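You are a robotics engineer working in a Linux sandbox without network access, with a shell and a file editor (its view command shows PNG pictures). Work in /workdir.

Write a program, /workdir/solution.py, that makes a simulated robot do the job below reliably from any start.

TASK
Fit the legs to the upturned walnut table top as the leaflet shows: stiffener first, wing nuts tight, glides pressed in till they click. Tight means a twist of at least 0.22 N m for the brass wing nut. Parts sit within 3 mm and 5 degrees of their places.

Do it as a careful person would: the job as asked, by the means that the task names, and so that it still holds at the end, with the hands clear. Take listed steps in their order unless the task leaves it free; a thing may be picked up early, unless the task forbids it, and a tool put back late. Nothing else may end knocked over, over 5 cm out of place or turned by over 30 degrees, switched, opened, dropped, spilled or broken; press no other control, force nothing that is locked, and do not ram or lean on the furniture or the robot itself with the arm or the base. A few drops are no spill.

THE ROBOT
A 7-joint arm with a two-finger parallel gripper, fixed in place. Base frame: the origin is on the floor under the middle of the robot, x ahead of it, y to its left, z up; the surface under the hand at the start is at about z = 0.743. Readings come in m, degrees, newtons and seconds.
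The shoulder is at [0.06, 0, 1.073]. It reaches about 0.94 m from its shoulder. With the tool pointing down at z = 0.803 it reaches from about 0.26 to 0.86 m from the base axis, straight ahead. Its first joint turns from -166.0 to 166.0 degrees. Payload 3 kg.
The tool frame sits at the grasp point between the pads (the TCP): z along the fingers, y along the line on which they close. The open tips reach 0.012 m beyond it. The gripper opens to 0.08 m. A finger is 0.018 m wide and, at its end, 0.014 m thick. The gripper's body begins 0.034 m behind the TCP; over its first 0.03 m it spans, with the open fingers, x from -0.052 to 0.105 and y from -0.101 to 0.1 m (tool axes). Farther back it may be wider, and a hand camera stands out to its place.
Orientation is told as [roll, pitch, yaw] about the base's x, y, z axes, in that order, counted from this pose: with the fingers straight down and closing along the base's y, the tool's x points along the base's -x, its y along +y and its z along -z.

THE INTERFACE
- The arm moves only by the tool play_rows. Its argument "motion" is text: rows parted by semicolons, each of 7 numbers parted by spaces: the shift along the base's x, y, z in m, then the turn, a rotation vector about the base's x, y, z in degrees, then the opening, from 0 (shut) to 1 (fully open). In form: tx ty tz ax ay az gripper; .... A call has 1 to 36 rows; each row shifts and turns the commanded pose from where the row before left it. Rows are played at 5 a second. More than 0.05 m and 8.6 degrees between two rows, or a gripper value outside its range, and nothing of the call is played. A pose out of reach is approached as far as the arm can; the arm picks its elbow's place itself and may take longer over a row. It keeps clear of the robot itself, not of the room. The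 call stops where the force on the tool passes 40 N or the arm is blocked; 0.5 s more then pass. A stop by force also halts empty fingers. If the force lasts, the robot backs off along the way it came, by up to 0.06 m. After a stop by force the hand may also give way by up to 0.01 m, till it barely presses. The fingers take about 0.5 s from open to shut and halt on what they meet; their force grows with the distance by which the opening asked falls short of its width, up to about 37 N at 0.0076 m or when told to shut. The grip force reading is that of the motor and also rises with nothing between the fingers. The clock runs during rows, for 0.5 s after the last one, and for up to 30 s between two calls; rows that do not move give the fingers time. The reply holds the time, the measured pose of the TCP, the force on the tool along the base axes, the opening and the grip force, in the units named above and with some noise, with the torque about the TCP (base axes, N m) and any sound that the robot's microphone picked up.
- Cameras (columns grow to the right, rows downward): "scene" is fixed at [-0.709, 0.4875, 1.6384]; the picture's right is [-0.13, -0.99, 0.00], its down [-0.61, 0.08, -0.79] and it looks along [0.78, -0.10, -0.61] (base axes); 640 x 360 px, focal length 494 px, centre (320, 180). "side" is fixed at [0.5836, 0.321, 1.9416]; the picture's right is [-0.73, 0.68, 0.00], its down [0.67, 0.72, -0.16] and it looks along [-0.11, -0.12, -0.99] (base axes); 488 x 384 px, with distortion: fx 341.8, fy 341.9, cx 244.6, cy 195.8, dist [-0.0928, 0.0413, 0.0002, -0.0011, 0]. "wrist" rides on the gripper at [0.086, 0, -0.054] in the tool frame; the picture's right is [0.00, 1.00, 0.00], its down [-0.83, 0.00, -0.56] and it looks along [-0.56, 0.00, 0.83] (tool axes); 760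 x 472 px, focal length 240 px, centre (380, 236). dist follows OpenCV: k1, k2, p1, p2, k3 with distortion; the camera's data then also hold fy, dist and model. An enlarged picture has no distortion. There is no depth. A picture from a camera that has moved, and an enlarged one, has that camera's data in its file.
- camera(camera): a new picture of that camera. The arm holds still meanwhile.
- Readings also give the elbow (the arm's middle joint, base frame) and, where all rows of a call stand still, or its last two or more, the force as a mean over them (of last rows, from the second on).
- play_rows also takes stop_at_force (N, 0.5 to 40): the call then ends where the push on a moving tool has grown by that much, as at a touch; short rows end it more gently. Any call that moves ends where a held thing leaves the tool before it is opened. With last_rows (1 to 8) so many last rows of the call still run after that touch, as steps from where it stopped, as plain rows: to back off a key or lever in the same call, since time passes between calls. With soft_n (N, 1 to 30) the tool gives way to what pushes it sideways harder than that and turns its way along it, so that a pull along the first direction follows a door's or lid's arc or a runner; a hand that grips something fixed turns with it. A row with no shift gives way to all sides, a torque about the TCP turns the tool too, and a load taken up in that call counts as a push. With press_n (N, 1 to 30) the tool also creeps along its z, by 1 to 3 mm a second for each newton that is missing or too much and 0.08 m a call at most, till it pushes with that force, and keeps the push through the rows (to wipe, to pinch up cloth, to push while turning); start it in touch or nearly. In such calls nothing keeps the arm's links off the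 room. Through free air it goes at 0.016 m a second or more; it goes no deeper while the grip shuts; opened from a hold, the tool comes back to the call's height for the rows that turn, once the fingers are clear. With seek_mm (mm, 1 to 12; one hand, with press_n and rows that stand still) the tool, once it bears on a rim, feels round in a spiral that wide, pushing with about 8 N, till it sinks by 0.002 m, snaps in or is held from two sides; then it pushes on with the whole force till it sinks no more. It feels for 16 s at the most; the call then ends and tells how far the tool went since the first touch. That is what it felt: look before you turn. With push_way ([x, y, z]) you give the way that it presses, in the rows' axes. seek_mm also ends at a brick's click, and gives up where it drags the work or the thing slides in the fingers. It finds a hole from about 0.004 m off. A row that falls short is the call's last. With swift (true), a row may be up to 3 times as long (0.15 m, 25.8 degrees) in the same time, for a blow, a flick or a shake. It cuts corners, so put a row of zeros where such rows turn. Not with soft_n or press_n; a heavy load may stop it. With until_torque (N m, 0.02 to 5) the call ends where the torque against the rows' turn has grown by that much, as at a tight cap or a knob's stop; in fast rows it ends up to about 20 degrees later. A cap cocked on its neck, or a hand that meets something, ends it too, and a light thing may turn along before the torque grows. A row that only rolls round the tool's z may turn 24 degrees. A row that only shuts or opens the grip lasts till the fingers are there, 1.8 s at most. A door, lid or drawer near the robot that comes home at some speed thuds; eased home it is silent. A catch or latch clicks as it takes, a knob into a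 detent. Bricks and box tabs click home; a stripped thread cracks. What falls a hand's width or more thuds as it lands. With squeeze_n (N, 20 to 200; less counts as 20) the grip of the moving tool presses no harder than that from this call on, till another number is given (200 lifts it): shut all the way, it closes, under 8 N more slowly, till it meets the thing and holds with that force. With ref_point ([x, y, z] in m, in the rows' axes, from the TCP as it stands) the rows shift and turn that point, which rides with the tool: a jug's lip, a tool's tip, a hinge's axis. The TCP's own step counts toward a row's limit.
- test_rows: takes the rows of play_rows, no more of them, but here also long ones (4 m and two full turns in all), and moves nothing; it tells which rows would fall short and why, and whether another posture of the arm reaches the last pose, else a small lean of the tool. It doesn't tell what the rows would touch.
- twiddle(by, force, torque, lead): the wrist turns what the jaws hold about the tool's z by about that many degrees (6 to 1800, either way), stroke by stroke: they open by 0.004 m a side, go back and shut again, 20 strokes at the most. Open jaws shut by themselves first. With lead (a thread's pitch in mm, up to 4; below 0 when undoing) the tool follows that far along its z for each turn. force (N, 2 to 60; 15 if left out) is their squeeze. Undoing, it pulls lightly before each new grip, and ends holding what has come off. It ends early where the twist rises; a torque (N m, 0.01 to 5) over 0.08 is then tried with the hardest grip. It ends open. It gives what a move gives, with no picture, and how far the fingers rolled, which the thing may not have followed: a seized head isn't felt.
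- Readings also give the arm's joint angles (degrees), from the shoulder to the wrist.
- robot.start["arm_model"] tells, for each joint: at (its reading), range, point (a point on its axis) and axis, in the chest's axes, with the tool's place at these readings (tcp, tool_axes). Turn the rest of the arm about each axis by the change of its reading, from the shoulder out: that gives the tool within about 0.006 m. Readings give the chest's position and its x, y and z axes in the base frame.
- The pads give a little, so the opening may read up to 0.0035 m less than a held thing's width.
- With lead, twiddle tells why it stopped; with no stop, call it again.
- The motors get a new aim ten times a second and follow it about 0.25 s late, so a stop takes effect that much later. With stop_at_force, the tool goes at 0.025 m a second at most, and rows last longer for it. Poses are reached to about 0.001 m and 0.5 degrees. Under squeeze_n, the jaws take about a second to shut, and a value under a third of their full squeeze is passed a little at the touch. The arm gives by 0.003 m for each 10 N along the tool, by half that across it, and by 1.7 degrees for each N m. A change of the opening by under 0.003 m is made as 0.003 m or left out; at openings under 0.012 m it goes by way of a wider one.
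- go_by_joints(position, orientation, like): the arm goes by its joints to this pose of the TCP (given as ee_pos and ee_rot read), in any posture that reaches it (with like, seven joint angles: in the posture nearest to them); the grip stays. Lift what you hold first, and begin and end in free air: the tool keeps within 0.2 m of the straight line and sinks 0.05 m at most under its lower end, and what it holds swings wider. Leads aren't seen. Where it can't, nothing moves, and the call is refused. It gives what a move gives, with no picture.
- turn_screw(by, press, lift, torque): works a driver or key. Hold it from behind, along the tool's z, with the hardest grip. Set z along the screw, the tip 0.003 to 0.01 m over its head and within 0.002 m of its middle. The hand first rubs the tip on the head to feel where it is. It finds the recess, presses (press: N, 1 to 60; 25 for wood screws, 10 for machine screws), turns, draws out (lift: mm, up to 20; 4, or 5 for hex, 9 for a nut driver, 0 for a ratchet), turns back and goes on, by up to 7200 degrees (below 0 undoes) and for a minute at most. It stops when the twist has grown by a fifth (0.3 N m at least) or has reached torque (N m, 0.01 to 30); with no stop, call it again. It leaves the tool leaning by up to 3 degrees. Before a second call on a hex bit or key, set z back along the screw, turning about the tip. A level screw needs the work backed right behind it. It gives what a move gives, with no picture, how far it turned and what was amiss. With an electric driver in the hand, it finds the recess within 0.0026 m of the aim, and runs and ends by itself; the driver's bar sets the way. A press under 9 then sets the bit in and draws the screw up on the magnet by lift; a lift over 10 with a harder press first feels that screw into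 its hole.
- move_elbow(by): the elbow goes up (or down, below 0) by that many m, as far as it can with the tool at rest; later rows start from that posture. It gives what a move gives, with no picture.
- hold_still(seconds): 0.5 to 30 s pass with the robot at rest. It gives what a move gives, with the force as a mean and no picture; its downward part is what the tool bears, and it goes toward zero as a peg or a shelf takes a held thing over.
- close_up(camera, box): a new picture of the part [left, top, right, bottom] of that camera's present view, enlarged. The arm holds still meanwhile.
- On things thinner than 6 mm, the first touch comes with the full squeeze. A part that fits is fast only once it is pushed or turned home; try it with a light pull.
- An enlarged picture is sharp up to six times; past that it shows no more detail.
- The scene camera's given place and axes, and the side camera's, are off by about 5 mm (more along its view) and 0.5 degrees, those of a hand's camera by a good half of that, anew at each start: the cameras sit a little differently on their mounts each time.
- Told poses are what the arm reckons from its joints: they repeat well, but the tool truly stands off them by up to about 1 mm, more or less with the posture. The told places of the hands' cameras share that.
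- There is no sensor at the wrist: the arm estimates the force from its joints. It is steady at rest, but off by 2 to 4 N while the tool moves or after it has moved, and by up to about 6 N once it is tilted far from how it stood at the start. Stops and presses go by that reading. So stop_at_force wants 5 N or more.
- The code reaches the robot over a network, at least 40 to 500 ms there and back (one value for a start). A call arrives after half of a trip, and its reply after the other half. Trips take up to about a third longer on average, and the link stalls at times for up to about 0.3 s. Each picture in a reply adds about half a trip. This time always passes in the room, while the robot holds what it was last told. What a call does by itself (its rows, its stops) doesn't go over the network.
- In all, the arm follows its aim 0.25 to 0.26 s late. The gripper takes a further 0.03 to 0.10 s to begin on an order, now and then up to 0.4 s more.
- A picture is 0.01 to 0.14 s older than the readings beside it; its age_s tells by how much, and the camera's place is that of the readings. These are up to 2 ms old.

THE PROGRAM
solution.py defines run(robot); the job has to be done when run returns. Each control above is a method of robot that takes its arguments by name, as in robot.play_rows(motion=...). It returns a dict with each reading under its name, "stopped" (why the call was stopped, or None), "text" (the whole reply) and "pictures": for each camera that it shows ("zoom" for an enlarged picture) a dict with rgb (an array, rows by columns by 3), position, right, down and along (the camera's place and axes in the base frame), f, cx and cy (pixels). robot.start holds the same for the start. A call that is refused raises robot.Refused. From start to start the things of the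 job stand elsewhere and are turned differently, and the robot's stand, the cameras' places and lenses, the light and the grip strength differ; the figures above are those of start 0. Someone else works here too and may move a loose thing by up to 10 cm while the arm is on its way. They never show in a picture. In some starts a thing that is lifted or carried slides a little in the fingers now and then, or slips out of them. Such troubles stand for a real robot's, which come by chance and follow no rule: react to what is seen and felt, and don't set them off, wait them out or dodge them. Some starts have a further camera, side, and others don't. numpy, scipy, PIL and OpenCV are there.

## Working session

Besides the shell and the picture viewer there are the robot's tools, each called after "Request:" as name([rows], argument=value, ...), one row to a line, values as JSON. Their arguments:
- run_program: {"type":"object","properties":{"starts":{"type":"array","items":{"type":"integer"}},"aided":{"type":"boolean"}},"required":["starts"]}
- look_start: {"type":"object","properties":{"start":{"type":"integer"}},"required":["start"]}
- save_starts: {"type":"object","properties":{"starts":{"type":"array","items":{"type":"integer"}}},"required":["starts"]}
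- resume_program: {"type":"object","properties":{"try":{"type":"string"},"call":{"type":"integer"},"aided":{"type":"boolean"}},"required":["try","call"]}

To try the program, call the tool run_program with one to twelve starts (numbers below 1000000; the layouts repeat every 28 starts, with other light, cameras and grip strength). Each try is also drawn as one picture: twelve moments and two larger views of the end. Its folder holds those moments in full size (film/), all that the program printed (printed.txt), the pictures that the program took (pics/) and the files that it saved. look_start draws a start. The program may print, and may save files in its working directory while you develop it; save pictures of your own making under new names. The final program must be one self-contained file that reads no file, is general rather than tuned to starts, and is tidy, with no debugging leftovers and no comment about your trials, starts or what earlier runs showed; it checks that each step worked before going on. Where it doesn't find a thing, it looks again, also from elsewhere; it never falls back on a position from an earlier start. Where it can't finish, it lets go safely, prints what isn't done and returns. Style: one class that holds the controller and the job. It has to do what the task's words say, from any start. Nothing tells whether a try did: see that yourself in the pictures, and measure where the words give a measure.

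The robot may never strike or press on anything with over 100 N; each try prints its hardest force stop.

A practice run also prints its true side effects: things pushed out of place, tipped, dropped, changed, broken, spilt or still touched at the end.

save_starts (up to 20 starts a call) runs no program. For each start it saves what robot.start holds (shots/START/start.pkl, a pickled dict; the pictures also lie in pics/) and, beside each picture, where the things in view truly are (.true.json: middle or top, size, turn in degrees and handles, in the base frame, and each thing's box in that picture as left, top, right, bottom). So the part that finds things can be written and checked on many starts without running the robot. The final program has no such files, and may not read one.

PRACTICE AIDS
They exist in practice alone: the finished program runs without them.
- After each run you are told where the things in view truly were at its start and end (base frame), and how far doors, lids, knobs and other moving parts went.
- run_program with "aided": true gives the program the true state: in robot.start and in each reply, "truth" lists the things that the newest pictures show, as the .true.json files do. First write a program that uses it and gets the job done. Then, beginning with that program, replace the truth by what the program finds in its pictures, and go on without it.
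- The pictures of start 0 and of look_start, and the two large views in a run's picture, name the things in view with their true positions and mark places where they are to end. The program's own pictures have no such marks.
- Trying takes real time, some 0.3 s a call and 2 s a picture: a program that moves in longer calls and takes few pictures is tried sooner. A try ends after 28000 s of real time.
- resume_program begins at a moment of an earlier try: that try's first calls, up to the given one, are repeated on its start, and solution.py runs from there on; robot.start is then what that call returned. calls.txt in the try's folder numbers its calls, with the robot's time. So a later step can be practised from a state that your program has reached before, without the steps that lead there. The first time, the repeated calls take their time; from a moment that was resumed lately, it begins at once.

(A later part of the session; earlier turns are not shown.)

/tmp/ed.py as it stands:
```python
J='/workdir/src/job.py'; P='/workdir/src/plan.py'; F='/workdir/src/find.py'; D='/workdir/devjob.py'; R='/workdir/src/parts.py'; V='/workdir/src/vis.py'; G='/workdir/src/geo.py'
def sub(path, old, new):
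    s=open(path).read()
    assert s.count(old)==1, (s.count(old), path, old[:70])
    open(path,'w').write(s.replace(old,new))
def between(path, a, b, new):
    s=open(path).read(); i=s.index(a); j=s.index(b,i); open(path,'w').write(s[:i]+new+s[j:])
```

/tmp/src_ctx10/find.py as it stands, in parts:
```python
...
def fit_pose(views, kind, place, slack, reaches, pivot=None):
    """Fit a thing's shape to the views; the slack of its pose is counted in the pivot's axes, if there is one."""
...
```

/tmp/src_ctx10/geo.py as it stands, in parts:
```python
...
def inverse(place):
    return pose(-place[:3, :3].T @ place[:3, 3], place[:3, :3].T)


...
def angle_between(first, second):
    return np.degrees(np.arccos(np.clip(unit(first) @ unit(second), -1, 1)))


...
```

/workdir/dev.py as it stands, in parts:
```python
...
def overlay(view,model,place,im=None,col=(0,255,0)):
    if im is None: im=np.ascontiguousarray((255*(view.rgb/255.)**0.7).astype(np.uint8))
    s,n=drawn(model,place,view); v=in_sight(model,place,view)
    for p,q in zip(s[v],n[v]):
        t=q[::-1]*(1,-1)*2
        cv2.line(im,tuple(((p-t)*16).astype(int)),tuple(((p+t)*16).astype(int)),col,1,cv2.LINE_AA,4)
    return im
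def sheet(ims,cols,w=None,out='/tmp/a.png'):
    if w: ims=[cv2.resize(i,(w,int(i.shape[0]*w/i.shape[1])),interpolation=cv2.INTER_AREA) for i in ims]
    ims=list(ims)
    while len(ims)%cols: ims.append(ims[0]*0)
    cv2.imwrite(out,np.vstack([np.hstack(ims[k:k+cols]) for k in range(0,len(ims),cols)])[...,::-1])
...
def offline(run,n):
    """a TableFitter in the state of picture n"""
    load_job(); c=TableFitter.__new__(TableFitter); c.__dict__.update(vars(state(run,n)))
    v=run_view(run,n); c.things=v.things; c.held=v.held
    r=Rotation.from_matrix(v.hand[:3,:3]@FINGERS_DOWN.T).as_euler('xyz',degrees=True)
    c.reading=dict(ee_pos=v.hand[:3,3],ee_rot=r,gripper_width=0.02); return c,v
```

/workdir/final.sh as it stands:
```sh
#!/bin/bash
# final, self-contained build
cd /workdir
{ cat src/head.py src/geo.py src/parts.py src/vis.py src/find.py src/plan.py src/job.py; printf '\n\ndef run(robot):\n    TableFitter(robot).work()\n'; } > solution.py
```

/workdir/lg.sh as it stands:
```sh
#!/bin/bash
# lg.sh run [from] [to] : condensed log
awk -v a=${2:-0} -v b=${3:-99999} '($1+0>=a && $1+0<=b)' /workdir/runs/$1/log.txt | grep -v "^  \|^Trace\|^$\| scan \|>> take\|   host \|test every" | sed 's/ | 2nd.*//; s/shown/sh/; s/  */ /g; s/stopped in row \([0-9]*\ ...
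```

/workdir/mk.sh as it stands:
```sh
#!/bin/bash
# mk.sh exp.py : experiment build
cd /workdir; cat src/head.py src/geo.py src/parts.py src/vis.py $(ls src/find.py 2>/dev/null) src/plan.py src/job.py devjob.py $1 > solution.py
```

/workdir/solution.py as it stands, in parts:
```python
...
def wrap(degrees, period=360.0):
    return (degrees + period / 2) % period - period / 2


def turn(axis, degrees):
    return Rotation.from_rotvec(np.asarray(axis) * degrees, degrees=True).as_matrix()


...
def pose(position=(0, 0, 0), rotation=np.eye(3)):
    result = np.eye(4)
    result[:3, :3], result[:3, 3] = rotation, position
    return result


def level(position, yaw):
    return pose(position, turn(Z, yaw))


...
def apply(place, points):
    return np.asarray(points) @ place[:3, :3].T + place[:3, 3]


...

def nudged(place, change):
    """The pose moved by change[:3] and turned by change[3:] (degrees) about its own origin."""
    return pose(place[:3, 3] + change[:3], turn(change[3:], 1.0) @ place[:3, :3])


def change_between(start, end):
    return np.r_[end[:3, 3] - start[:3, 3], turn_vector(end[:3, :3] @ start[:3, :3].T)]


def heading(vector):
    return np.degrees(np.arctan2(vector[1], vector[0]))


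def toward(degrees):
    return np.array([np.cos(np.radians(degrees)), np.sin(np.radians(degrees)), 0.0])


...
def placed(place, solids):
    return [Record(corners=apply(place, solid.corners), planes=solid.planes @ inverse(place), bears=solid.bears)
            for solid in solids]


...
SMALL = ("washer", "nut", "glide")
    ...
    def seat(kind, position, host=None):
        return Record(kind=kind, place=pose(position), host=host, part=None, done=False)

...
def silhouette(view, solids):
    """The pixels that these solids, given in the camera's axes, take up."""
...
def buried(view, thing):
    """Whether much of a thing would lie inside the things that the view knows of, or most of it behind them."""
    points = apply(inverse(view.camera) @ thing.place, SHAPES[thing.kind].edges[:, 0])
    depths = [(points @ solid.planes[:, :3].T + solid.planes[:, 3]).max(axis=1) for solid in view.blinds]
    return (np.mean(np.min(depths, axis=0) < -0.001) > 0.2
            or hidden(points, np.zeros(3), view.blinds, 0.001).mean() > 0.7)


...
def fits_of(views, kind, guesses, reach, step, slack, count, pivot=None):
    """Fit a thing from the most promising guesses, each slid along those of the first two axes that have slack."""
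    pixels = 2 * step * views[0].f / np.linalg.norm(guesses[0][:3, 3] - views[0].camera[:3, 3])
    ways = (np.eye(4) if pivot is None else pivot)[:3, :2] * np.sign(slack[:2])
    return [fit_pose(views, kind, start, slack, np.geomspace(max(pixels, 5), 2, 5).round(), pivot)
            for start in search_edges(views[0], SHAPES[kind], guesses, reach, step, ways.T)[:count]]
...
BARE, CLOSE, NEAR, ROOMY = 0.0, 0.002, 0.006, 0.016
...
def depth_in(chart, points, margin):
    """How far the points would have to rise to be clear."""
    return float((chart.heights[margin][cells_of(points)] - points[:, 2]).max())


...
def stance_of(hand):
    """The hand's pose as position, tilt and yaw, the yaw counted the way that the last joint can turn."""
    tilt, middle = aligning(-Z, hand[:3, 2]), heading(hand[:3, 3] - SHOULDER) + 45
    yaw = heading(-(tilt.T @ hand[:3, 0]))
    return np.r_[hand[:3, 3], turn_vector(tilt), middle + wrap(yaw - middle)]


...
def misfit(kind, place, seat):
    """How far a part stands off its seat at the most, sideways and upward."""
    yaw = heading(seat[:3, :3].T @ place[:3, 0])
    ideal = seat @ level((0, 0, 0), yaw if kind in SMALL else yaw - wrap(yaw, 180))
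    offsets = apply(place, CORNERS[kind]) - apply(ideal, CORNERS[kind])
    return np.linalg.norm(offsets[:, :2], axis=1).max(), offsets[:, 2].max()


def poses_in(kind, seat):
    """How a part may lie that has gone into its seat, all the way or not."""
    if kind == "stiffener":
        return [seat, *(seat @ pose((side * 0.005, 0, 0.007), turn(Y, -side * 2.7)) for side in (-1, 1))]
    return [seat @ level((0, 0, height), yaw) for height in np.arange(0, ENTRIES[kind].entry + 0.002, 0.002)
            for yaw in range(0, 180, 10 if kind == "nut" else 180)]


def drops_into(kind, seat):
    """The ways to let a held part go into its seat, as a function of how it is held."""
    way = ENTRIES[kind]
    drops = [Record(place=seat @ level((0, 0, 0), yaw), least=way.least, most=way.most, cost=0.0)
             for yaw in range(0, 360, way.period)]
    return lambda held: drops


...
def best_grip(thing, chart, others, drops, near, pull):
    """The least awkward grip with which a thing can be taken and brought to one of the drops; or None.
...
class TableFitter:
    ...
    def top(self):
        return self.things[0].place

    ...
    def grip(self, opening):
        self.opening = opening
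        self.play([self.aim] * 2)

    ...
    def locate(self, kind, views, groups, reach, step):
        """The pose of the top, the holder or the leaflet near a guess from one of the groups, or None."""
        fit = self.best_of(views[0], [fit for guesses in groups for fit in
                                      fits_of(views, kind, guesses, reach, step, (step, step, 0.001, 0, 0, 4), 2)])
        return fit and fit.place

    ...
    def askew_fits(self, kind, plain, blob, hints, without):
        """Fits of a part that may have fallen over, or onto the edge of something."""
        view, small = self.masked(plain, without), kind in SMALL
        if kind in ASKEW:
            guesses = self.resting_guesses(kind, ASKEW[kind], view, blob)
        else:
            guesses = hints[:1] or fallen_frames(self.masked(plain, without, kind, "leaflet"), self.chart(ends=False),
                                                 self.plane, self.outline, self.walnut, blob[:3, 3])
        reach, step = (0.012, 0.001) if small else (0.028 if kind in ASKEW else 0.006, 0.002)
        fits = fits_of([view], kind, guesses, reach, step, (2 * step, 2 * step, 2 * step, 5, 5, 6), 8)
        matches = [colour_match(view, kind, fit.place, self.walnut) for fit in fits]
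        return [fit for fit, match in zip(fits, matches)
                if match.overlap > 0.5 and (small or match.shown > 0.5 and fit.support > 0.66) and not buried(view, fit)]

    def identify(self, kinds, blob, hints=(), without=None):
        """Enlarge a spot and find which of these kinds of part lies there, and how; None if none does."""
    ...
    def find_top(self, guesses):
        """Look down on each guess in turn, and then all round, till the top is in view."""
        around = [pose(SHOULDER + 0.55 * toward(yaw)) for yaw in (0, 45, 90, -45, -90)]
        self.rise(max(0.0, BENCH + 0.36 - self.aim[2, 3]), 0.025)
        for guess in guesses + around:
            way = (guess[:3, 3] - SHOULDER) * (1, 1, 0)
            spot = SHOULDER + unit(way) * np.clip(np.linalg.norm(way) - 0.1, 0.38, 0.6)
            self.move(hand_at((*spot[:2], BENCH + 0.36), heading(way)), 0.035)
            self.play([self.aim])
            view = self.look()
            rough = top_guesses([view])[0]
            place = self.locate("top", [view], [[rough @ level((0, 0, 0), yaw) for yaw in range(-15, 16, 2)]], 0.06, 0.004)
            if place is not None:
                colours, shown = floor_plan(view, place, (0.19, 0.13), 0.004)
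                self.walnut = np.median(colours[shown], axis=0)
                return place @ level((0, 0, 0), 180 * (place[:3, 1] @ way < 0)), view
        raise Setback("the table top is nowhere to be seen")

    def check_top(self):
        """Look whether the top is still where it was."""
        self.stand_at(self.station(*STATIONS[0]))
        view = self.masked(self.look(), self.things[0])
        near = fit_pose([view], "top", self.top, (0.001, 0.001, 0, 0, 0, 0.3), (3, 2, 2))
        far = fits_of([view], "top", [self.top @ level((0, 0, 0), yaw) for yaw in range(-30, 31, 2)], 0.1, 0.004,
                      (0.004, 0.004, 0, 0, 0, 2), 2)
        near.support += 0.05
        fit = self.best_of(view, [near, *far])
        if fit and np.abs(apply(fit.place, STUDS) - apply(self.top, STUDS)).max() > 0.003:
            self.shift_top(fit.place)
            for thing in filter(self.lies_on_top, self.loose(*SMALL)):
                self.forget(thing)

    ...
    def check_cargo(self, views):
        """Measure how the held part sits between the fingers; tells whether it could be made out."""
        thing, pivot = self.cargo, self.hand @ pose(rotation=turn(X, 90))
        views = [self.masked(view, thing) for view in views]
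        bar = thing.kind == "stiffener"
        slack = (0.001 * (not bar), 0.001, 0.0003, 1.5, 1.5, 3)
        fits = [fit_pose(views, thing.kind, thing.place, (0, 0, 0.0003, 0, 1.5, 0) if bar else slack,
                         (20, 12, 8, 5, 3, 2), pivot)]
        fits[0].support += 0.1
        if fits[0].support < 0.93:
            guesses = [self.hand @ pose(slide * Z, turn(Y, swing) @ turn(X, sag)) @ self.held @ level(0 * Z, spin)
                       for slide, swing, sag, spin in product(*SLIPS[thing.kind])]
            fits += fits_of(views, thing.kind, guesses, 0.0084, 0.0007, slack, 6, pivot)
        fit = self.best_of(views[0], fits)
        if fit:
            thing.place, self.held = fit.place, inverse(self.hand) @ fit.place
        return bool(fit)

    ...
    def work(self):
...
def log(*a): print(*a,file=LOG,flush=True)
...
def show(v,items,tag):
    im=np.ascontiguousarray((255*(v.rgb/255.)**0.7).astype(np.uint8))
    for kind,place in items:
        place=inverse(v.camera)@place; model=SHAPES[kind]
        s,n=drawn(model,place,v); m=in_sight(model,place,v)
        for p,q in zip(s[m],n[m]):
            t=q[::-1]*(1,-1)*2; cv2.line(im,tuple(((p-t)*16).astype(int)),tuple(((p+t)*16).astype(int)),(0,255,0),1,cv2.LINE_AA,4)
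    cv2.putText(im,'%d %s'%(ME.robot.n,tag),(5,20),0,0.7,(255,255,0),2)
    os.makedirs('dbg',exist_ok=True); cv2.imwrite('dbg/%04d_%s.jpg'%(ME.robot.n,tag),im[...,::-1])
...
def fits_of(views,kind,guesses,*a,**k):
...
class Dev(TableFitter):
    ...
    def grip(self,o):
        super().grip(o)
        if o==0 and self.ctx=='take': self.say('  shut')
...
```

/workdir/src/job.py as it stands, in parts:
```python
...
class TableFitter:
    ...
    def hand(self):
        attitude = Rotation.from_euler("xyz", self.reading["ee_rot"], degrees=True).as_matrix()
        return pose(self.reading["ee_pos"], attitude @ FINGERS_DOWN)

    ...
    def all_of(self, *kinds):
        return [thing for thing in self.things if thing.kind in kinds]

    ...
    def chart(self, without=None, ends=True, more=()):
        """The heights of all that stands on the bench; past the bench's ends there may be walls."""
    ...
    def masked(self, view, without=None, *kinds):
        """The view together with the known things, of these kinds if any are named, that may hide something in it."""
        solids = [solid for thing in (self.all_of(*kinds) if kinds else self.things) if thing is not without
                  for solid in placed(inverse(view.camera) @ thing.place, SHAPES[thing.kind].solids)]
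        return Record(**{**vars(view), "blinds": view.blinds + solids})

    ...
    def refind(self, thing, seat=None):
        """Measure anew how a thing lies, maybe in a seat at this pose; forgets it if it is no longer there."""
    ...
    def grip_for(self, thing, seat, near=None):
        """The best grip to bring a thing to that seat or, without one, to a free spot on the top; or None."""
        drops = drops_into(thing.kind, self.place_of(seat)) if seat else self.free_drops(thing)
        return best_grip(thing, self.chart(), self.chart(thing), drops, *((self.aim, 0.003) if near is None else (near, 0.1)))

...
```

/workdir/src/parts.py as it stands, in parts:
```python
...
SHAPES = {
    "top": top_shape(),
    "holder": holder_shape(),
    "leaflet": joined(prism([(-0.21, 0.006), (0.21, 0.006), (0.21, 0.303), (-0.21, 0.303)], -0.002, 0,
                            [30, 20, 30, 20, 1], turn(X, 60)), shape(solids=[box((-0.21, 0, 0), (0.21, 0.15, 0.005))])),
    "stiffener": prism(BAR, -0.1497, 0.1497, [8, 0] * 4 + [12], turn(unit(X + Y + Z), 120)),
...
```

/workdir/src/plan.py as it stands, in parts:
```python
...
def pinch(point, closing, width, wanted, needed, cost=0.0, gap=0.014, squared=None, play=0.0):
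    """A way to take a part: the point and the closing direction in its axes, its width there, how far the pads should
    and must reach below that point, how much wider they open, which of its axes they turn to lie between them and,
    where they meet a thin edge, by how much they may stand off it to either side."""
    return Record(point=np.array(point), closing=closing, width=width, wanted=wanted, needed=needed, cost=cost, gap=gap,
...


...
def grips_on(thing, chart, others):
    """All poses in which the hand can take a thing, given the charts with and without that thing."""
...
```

```bash
cd /workdir; cat > /tmp/t7.py <<'EOF'
exec(open('/workdir/dev.py').read())
for run,n in (('057_start6',120),('057_start6',139),('057_start6',159),('057_start6',89),('057_start6',62)):
    c,v=offline(run,n); c.look=lambda p=None:v; c.shunned=[]; c.last_seen={'stiffener':0}
    t=c.all_of('stiffener')[0]; t0=time.time()
    ok=c.refind(t); p=inverse(c.top)@t.place
    f=fit_pose([c.masked(v,t)],'stiffener',t.place,(1e-4,)*3+(0.01,)*3,(2,))
    print(run,n,ok,(p[:3,3]*1e3).round(1),'pitch %.1f roll %.1f sup %.2f'%(np.degrees(np.arcsin(p[2,0])),np.degrees(np.arcsin(p[2,1])),f.support),'%.0fs'%(time.time()-t0),end=' ')
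    if not ok: print(); continue
    G=grips_on(t,c.chart(),c.chart(t)); print(len(G),end=' ')
    for goal in (c.seats[0],None):
        g=c.grip_for(t,goal); print(g and 'x %.3f lean %.0f cost %.1f'%(g.pinch.point[0],angle_between(g.hand[:3,2],-Z),g.cost),end=' | ')
    print()
EOF
python /tmp/t7.py; W=150 ./lg.sh 057_start14 | sed -n 9,50p
```

```text
057_start6 120 True [ 4.   0.7 -7.1] pitch 2.7 roll -0.0 sup 0.84 1s 45 x 0.000 lean 0 cost 1.3 | x 0.000 lean 0 cost 3.2 | 
057_start6 139 True [ 3.9  0.6 -7. ] pitch 2.7 roll -0.0 sup 0.84 1s 61 x 0.000 lean 0 cost 1.3 | x 0.000 lean 0 cost 3.2 | 
057_start6 159 True [ 4. -0. -7.] pitch 2.7 roll -0.0 sup 0.84 1s 60 x 0.000 lean 0 cost 1.3 | x 0.000 lean 0 cost 3.2 | 
057_start6 89 True [ 37.2 -83.2   0.3] pitch 0.1 roll 0.0 sup 0.87 0s 180 x 0.000 lean 0 cost 1.0 | x 0.000 lean 0 cost 1.6 | 
057_start6 62 True [  83.2 -188.4  -30.9] pitch 0.1 roll 0.0 sup 0.85 0s 180 x 0.000 lean 0 cost 2.0 | x 0.000 lean 0 cost 4.3 | 
58 MOVE stiffener [406.9 299.6 -31. ] yaw 53 tilt 0.0 seat lean 10 cost 2.6 w 0.014 [0. 0. 0.01]
64 rf stiffener OK [405.8 298.8 -31. ] yaw 53 tilt 0.0 sup 0.80 sh 1.00 ovl 0.65
71 shut pos [ 798.9 -325. 760.3] F [0.12 1.27 0.13] Tz 0.08 w 0.0139 
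72 >> insert stiffener t=117
74 INJECT stiffener [311.6 227.8 104.8] yaw 83 tilt 4.0
74 forget stiffener [311.6 227.8 104.8] yaw 83 tilt 4.0
75 SETBACK in line_up injected
75 >> recover t=120
82 check_top top OK [ 0.1 0.2 -0. ] yaw -0 tilt 0.0 sup 0.99 sh 1.00 ovl 0.86
82 >> survey t=138
82 MOVE stiffener [315.3 229.1 20.9] yaw 83 tilt 21.5 STAGE lean 20 cost 10.8 w 0.014 [-0.01 0. 0.01]
86 rf stiffener OK [333.6 174.9 23.7] yaw 86 tilt 35.2 sup 0.76 sh 1.00 ovl 0.75
89 rf stiffener OK [327.3 217.4 23.3] yaw 86 tilt 34.9 sup 0.72 sh 1.00 ovl 0.75
92 rf stiffener OK [331.5 184.9 22.4] yaw 86 tilt 35.4 sup 0.81 sh 0.97 ovl 0.72
95 rf stiffener OK [327.2 216.3 24.1] yaw 86 tilt 34.9 sup 0.72 sh 1.00 ovl 0.75
95 SETBACK in take the pictures disagree on how the part lies
95 >> recover t=188
101 check_top top OK [-0.2 0.4 -0. ] yaw -0 tilt 0.0 sup 0.99 sh 1.00 ovl 0.86
101 >> survey t=199
101 MOVE stiffener [327.2 216.3 24.1] yaw 86 tilt 34.9 STAGE lean 20 cost 10.5 w 0.014 [0. 0. 0.01]
107 rf stiffener OK [332.1 220.8 12.9] yaw 88 tilt 33.7 sup 0.71 sh 1.00 ovl 0.78
109 STOP pos [ 709.3 -247.4 838.1] F [ 1.56 0.94 22.73] Tz 0.09 w 0.0338 stopped in row 22: the force on the tool passed its limit at 40 N (the readin
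109 SETBACK in take stopped in row 22: the force on the tool passed its limit at 40 N (the readings are from after the stop); the commanded pose is no
109 >> recover t=225
113 rf stiffener NO [310.3 229.3 -31. ] yaw 82 tilt 0.0 sup 0.47 sh 0.88 ovl 0.44
113 forget stiffener [332.1 220.8 12.9] yaw 88 tilt 33.7
119 check_top top OK [0.6 0.2 0. ] yaw -0 tilt 0.0 sup 1.01 sh 1.00 ovl 0.86
122 rf stiffener NO [ -2.1 -0.1 -13.9] yaw 1 tilt 0.0 sup 0.53 sh 1.00 ovl 0.00
122 forget stiffener [ 0. -0. -14.] yaw 0 tilt 0.0
122 >> survey t=274
126 MOVE stiffener [-273.7 22. -31.1] yaw 89 tilt 0.0 seat lean 0 cost 1.1 w 0.014 [0. 0. 0.01]
132 rf stiffener NO [-277.8 14.3 -31.1] yaw 89 tilt 0.0 sup 0.46 sh 0.50 ovl 0.77
132 forget stiffener [-273.7 22. -31.1] yaw 89 tilt 0.0
132 SETBACK in take the part is no longer where it was
132 >> recover t=295
141 unwind [ 8.8 18.4 29.6 119.3 -12.5 45.2 -42.4] [ -6.1 2.1 16.7 115.7 -0.8 62.2 0.6]
144 check_top top OK [ 0.1 0.1 -0. ] yaw -0 tilt 0.0 sup 0.98 sh 1.00 ovl 0.86
147 rf stiffener NO [ -2.5 1.3 -14. ] yaw 0 tilt 0.0 sup 0.51 sh 1.00 ovl 0.00
147 forget stiffener [ 0. -0. -14.] yaw 0 tilt 0.0
147 >> survey t=326
151 MOVE stiffener [-273.7 21.8 -31.1] yaw 89 tilt 0.0 seat lean 10 cost 3.8 w 0.014 [0.02 0. 0.01]
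157 rf stiffener NO [-278.4 11. -31.1] yaw 89 tilt 0.0 sup 0.50 sh 0.44 ovl 0.77
```

```bash
cd /workdir; sed -i "s/^for run,n in .*/for run,n in [('057_start14',n) for n in (86,89,92,95,107)]:/" /tmp/t7.py; cat >> /tmp/t7.py <<'EOF'
    ims=globals().setdefault('IMS',[]); ims.append(overlay(v,SHAPES['stiffener'],inverse(v.camera)@t.place))
sheet(IMS[:4],2,700)
EOF
python /tmp/t7.py
```

```text
057_start14 86 True [315.3 227.4  29.5] pitch -23.9 roll 0.1 sup 0.90 5s 35 None | x -0.015 lean 20 cost 10.9 | 
057_start14 89 True [315.1 227.2  30. ] pitch -23.9 roll 0.4 sup 0.89 4s 35 None | x -0.015 lean 20 cost 10.9 | 
057_start14 92 True [315.1 228.1  30.2] pitch -24.2 roll 0.2 sup 0.88 5s 35 None | x -0.015 lean 20 cost 11.0 | 
057_start14 95 True [315.  227.5  30.2] pitch -24.0 roll 0.4 sup 0.89 5s 35 None | x -0.015 lean 20 cost 10.9 | 
057_start14 107 True [315.1 227.4  29.7] pitch -23.8 roll 0.4 sup 0.84 5s 35 None | x -0.015 lean 20 cost 10.9 | 
```

View /tmp/a.png

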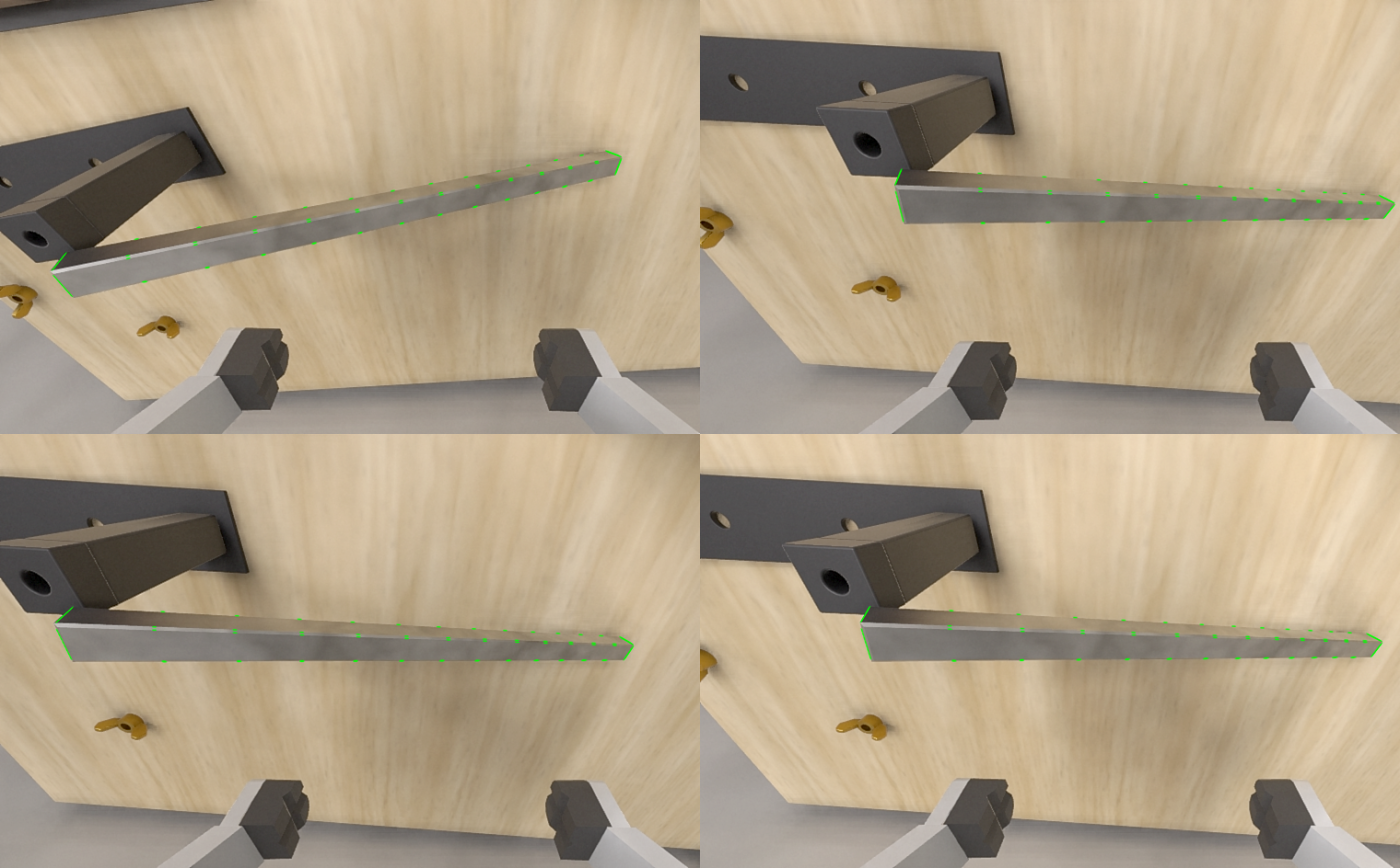

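```bash
cd /workdir; ./final.sh; awk 'length>120{print FILENAME":"FNR": "length": "$0}' src/*.py; python -m pyflakes solution.py 2>&1 | head; python - <<'EOF'
import ast,re
s=open('/workdir/solution.py').read(); t=ast.parse(s)
names=[n.name for n in ast.walk(t) if isinstance(n,ast.FunctionDef)]+[x.id for n in t.body if isinstance(n,ast.Assign) for tt in n.targets for x in ast.walk(tt) if isinstance(x,ast.Name)]
print([n for n in names if len(re.findall(r'\b'+n+r'\b',s))<2])
EOF
grep -n "\.rgb\|rgb=" solution.py
```

```text
src/find.py:155: 121:     points, inside = apply(in_camera, SHAPES[kind].edges[:, 0]), silhouette(view, placed(in_camera, SHAPES[kind].solids))
src/job.py:178: 123:         heights = (needed - (0.009 if self.cargo else 0.0) * np.maximum(0, np.abs(steps[:, None] - steps) - 2)).max(axis=1)
src/job.py:285: 121:                 if match.overlap > 0.5 and (small or match.shown > 0.5 and fit.support > 0.66) and not buried(view, fit)]
src/job.py:311: 124:         fit = self.identify([thing.kind], blob, [thing.place, *(() if seat is None else poses_in(thing.kind, seat))], thing)
src/job.py:392: 123:             place = self.locate("top", [view], [[rough @ level((0, 0, 0), yaw) for yaw in range(-15, 16, 2)]], 0.06, 0.004)
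src/job.py:495: 126:         return best_grip(thing, self.chart(), self.chart(thing), drops, *((self.aim, 0.003) if near is None else (near, 0.1)))
src/job.py:589: 121:         shifts = [length * toward(heading(self.top[:3, 0]) + yaw) for length in (0.04, 0.1) for yaw in range(0, 360, 15)]
src/job.py:611: 121:         fit = max([near, *fits_of(views, host.kind, [host.place], 0.006, 0.0005, slack, 1)], key=lambda fit: fit.support)
src/job.py:805: 122:                 seat.part.place = seat.part.place @ level((0, 0, 0), 180 * (seat.part.place[:3, 0] @ self.top[:3, 0] < 0))
src/plan.py:164: 122:                 *(pinch((0, 0, 0.005), toward(90 + yaw), 0.016, 0.0035, 0.0, abs(yaw) / 15) for yaw in range(-18, 19, 9))]
src/plan.py:279: 124:                 on_top, in_groove = (np.all(np.abs(skin[:, :2]) < half, axis=1) for half in ((0.197, 0.142), (0.16, 0.014)))
src/plan.py:280: 121:                 if on_top.all() and (across or not in_groove.any()) and depth_in(others, apply(top, skin), NEAR) < 0.001:
src/plan.py:281: 131:                     remote = np.linalg.norm(spot if thing.kind in SMALL else change_between(lying, place) * (2, 2, 0, 0, 0, 0.003))
src/plan.py:307: 123:         grip.cost += pull * (angle_between(grip.hand[:3, 2], near[:3, 2]) + abs(stance_of(grip.hand) - stance_of(near))[6])
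src/plan.py:346: 123:             if depth_in(chart, fingers, BARE) < 0 and depth_in(others, np.vstack(fingers + 1.15 * path * shift), BARE) < 0:
python3.13: No module named pyflakes
['__init__']
331:    return Record(rgb=picture["rgb"], image=cv2.GaussianBlur(picture["rgb"].astype(np.float32), (0, 0), 0.8),
```

```bash
cd /workdir; grep -h "^[A-Za-z.]*Error\|^cv2.error" runs/0[45]*/log.txt | sort | uniq -c; cat > /tmp/e2.py <<'EOF'
exec(open('/tmp/ed.py').read())
sub(F,'''    points, inside = apply(in_camera, SHAPES[kind].edges[:, 0]), silhouette(view, placed(in_camera, SHAPES[kind].solids))
''','''    points = apply(in_camera, SHAPES[kind].edges[:, 0])
    inside = silhouette(view, placed(in_camera, SHAPES[kind].solids))
''')
sub(J,'''        heights = (needed - (0.009 if self.cargo else 0.0) * np.maximum(0, np.abs(steps[:, None] - steps) - 2)).max(axis=1)
''','''        slope = 0.009 if self.cargo else 0.0
        heights = (needed - slope * np.maximum(0, np.abs(steps[:, None] - steps) - 2)).max(axis=1)
''')
sub(J,'''        return [fit for fit, match in zip(fits, matches)
                if match.overlap > 0.5 and (small or match.shown > 0.5 and fit.support > 0.66) and not buried(view, fit)]
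''','''        return [fit for fit, match in zip(fits, matches) if match.overlap > 0.5
                and (small or match.shown > 0.5 and fit.support > 0.66) and not buried(view, fit)]
''')
sub(J,'''        fit = self.identify([thing.kind], blob, [thing.place, *(() if seat is None else poses_in(thing.kind, seat))], thing)
''','''        hints = [thing.place, *(() if seat is None else poses_in(thing.kind, seat))]
        fit = self.identify([thing.kind], blob, hints, thing)
''')
sub(J,'''            place = self.locate("top", [view], [[rough @ level((0, 0, 0), yaw) for yaw in range(-15, 16, 2)]], 0.06, 0.004)
''','''            place = self.locate("top", [view], [[spun(rough, yaw) for yaw in range(-15, 16, 2)]], 0.06, 0.004)
''')
sub(J,'''return place @ level((0, 0, 0), 180 * (place[:3, 1] @ way < 0)), view''','''return spun(place, 180 * (place[:3, 1] @ way < 0)), view''')
sub(J,'''[self.top @ level((0, 0, 0), yaw) for yaw in range(-30, 31, 2)], 0.1, 0.004,''','''[spun(self.top, yaw) for yaw in range(-30, 31, 2)], 0.1, 0.004,''')
sub(J,'''@ self.held @ level(0 * Z, spin)''','''@ spun(self.held, spin)''')
sub(J,'''seat.part.place = seat.part.place @ level((0, 0, 0), 180 * (seat.part.place[:3, 0] @ self.top[:3, 0] < 0))''','''seat.part.place = spun(seat.part.place, 180 * (seat.part.place[:3, 0] @ self.top[:3, 0] < 0))''')
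sub(P,'''seat @ level((0, 0, 0), yaw if kind in SMALL else yaw - wrap(yaw, 180))''','''spun(seat, yaw if kind in SMALL else yaw - wrap(yaw, 180))''')
sub(P,'''Record(place=seat @ level((0, 0, 0), yaw), least''','''Record(place=spun(seat, yaw), least''')
sub(G,'''def nudged(place, change):''','''def spun(place, yaw):
    """The pose turned about its own z."""
    return place @ pose(rotation=turn(Z, yaw))


def nudged(place, change):''')
sub(J,'''        return best_grip(thing, self.chart(), self.chart(thing), drops, *((self.aim, 0.003) if near is None else (near, 0.1)))
''','''        near, pull = (self.aim, 0.003) if near is None else (near, 0.1)
        return best_grip(thing, self.chart(), self.chart(thing), drops, near, pull)
''')
sub(J,'''        shifts = [length * toward(heading(self.top[:3, 0]) + yaw) for length in (0.04, 0.1) for yaw in range(0, 360, 15)]
''','''        shifts = [length * toward(heading(self.top[:3, 0]) + yaw)
                  for length in (0.04, 0.1) for yaw in range(0, 360, 15)]
''')
sub(J,'''        fit = max([near, *fits_of(views, host.kind, [host.place], 0.006, 0.0005, slack, 1)], key=lambda fit: fit.support)
''','''        far = fits_of(views, host.kind, [host.place], 0.006, 0.0005, slack, 1)
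        fit = max([near, *far], key=lambda fit: fit.support)
''')
sub(P,'''                *(pinch((0, 0, 0.005), toward(90 + yaw), 0.016, 0.0035, 0.0, abs(yaw) / 15) for yaw in range(-18, 19, 9))]
''','''                *(pinch((0, 0, 0.005), toward(90 + yaw), 0.016, 0.0035, 0.0, abs(yaw) / 15)
                  for yaw in range(-18, 19, 9))]
''')
sub(P,'''                on_top, in_groove = (np.all(np.abs(skin[:, :2]) < half, axis=1) for half in ((0.197, 0.142), (0.16, 0.014)))
                if on_top.all() and (across or not in_groove.any()) and depth_in(others, apply(top, skin), NEAR) < 0.001:
                    remote = np.linalg.norm(spot if thing.kind in SMALL else change_between(lying, place) * (2, 2, 0, 0, 0, 0.003))
                    crosswise = 4 * abs(place[0, 2]) * (cost > 5)
                    yield Record(place=top @ place, least=0.0005, most=0.014, cost=cost + crosswise + 12 * remote)
''','''                on_top = np.all(np.abs(skin[:, :2]) < (0.197, 0.142))
                in_groove = np.all(np.abs(skin[:, :2]) < (0.16, 0.014), axis=1).any()
                if on_top and (across or not in_groove) and depth_in(others, apply(top, skin), NEAR) < 0.001:
                    way = spot if thing.kind in SMALL else change_between(lying, place) * (2, 2, 0, 0, 0, 0.003)
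                    toil = 12 * np.linalg.norm(way) + 4 * abs(place[0, 2]) * (cost > 5)
                    yield Record(place=top @ place, least=0.0005, most=0.014, cost=cost + toil)
''')
sub(P,'''        grip.cost += pull * (angle_between(grip.hand[:3, 2], near[:3, 2]) + abs(stance_of(grip.hand) - stance_of(near))[6])
''','''        twist = abs(stance_of(grip.hand) - stance_of(near))[6]
        grip.cost += pull * (angle_between(grip.hand[:3, 2], near[:3, 2]) + twist)
''')
sub(P,'''            if depth_in(chart, fingers, BARE) < 0 and depth_in(others, np.vstack(fingers + 1.15 * path * shift), BARE) < 0:
''','''            swept = np.vstack(fingers + 1.15 * path * shift)
            if depth_in(chart, fingers, BARE) < 0 and depth_in(others, swept, BARE) < 0:
''')
sub(V,'''    return Record(rgb=picture["rgb"], image=cv2.GaussianBlur(picture["rgb"].astype(np.float32), (0, 0), 0.8),
''','''    return Record(image=cv2.GaussianBlur(picture["rgb"].astype(np.float32), (0, 0), 0.8),
''')
sub(D,'(255*(v.rgb/255.)**0.7)','(255*(v.image/255.)**0.7)')
sub('/workdir/dev.py','(255*(view.rgb/255.)**0.7)','(255*(view.image/255.)**0.7)')
EOF
python /tmp/e2.py; awk 'length>120{print FILENAME":"FNR": "length": "$0}' src/*.py; grep -n "level((0, 0, 0)" src/*.py
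cat > /tmp/injx.py <<'EOF'
class Inj(Dev):
    count=0
    def line_up(self,seat):
        if seat.kind=='stiffener' and not self.count and int(abs(self.robot.start['ee_pos'][0]*1e4))%2==PAR:
            self.count=1; self.held=self.held@pose((0.005,0,0)); self.cargo.place=self.hand@self.held
            log(self.robot.n,'INJECT lengthwise error')
        return Dev.line_up(self,seat)
PAR=0
def run(robot):
    c=Inj(robot); c.limit=14
    try: c.work()
    except Exception: s=traceback.format_exc(); log(s); print(s[-60:])
    print('calls',c.robot.n,'setbacks',c.setbacks,'%.0fs'%(time.time()-c.t0)); log('END')
EOF
./mk.sh /tmp/injx.py; python -c "
import ast;ast.parse(open('/workdir/solution.py').read())"; nproc
```

```text
     14 SystemError: frames are on
     10 SystemError: too many setbacks
2
```

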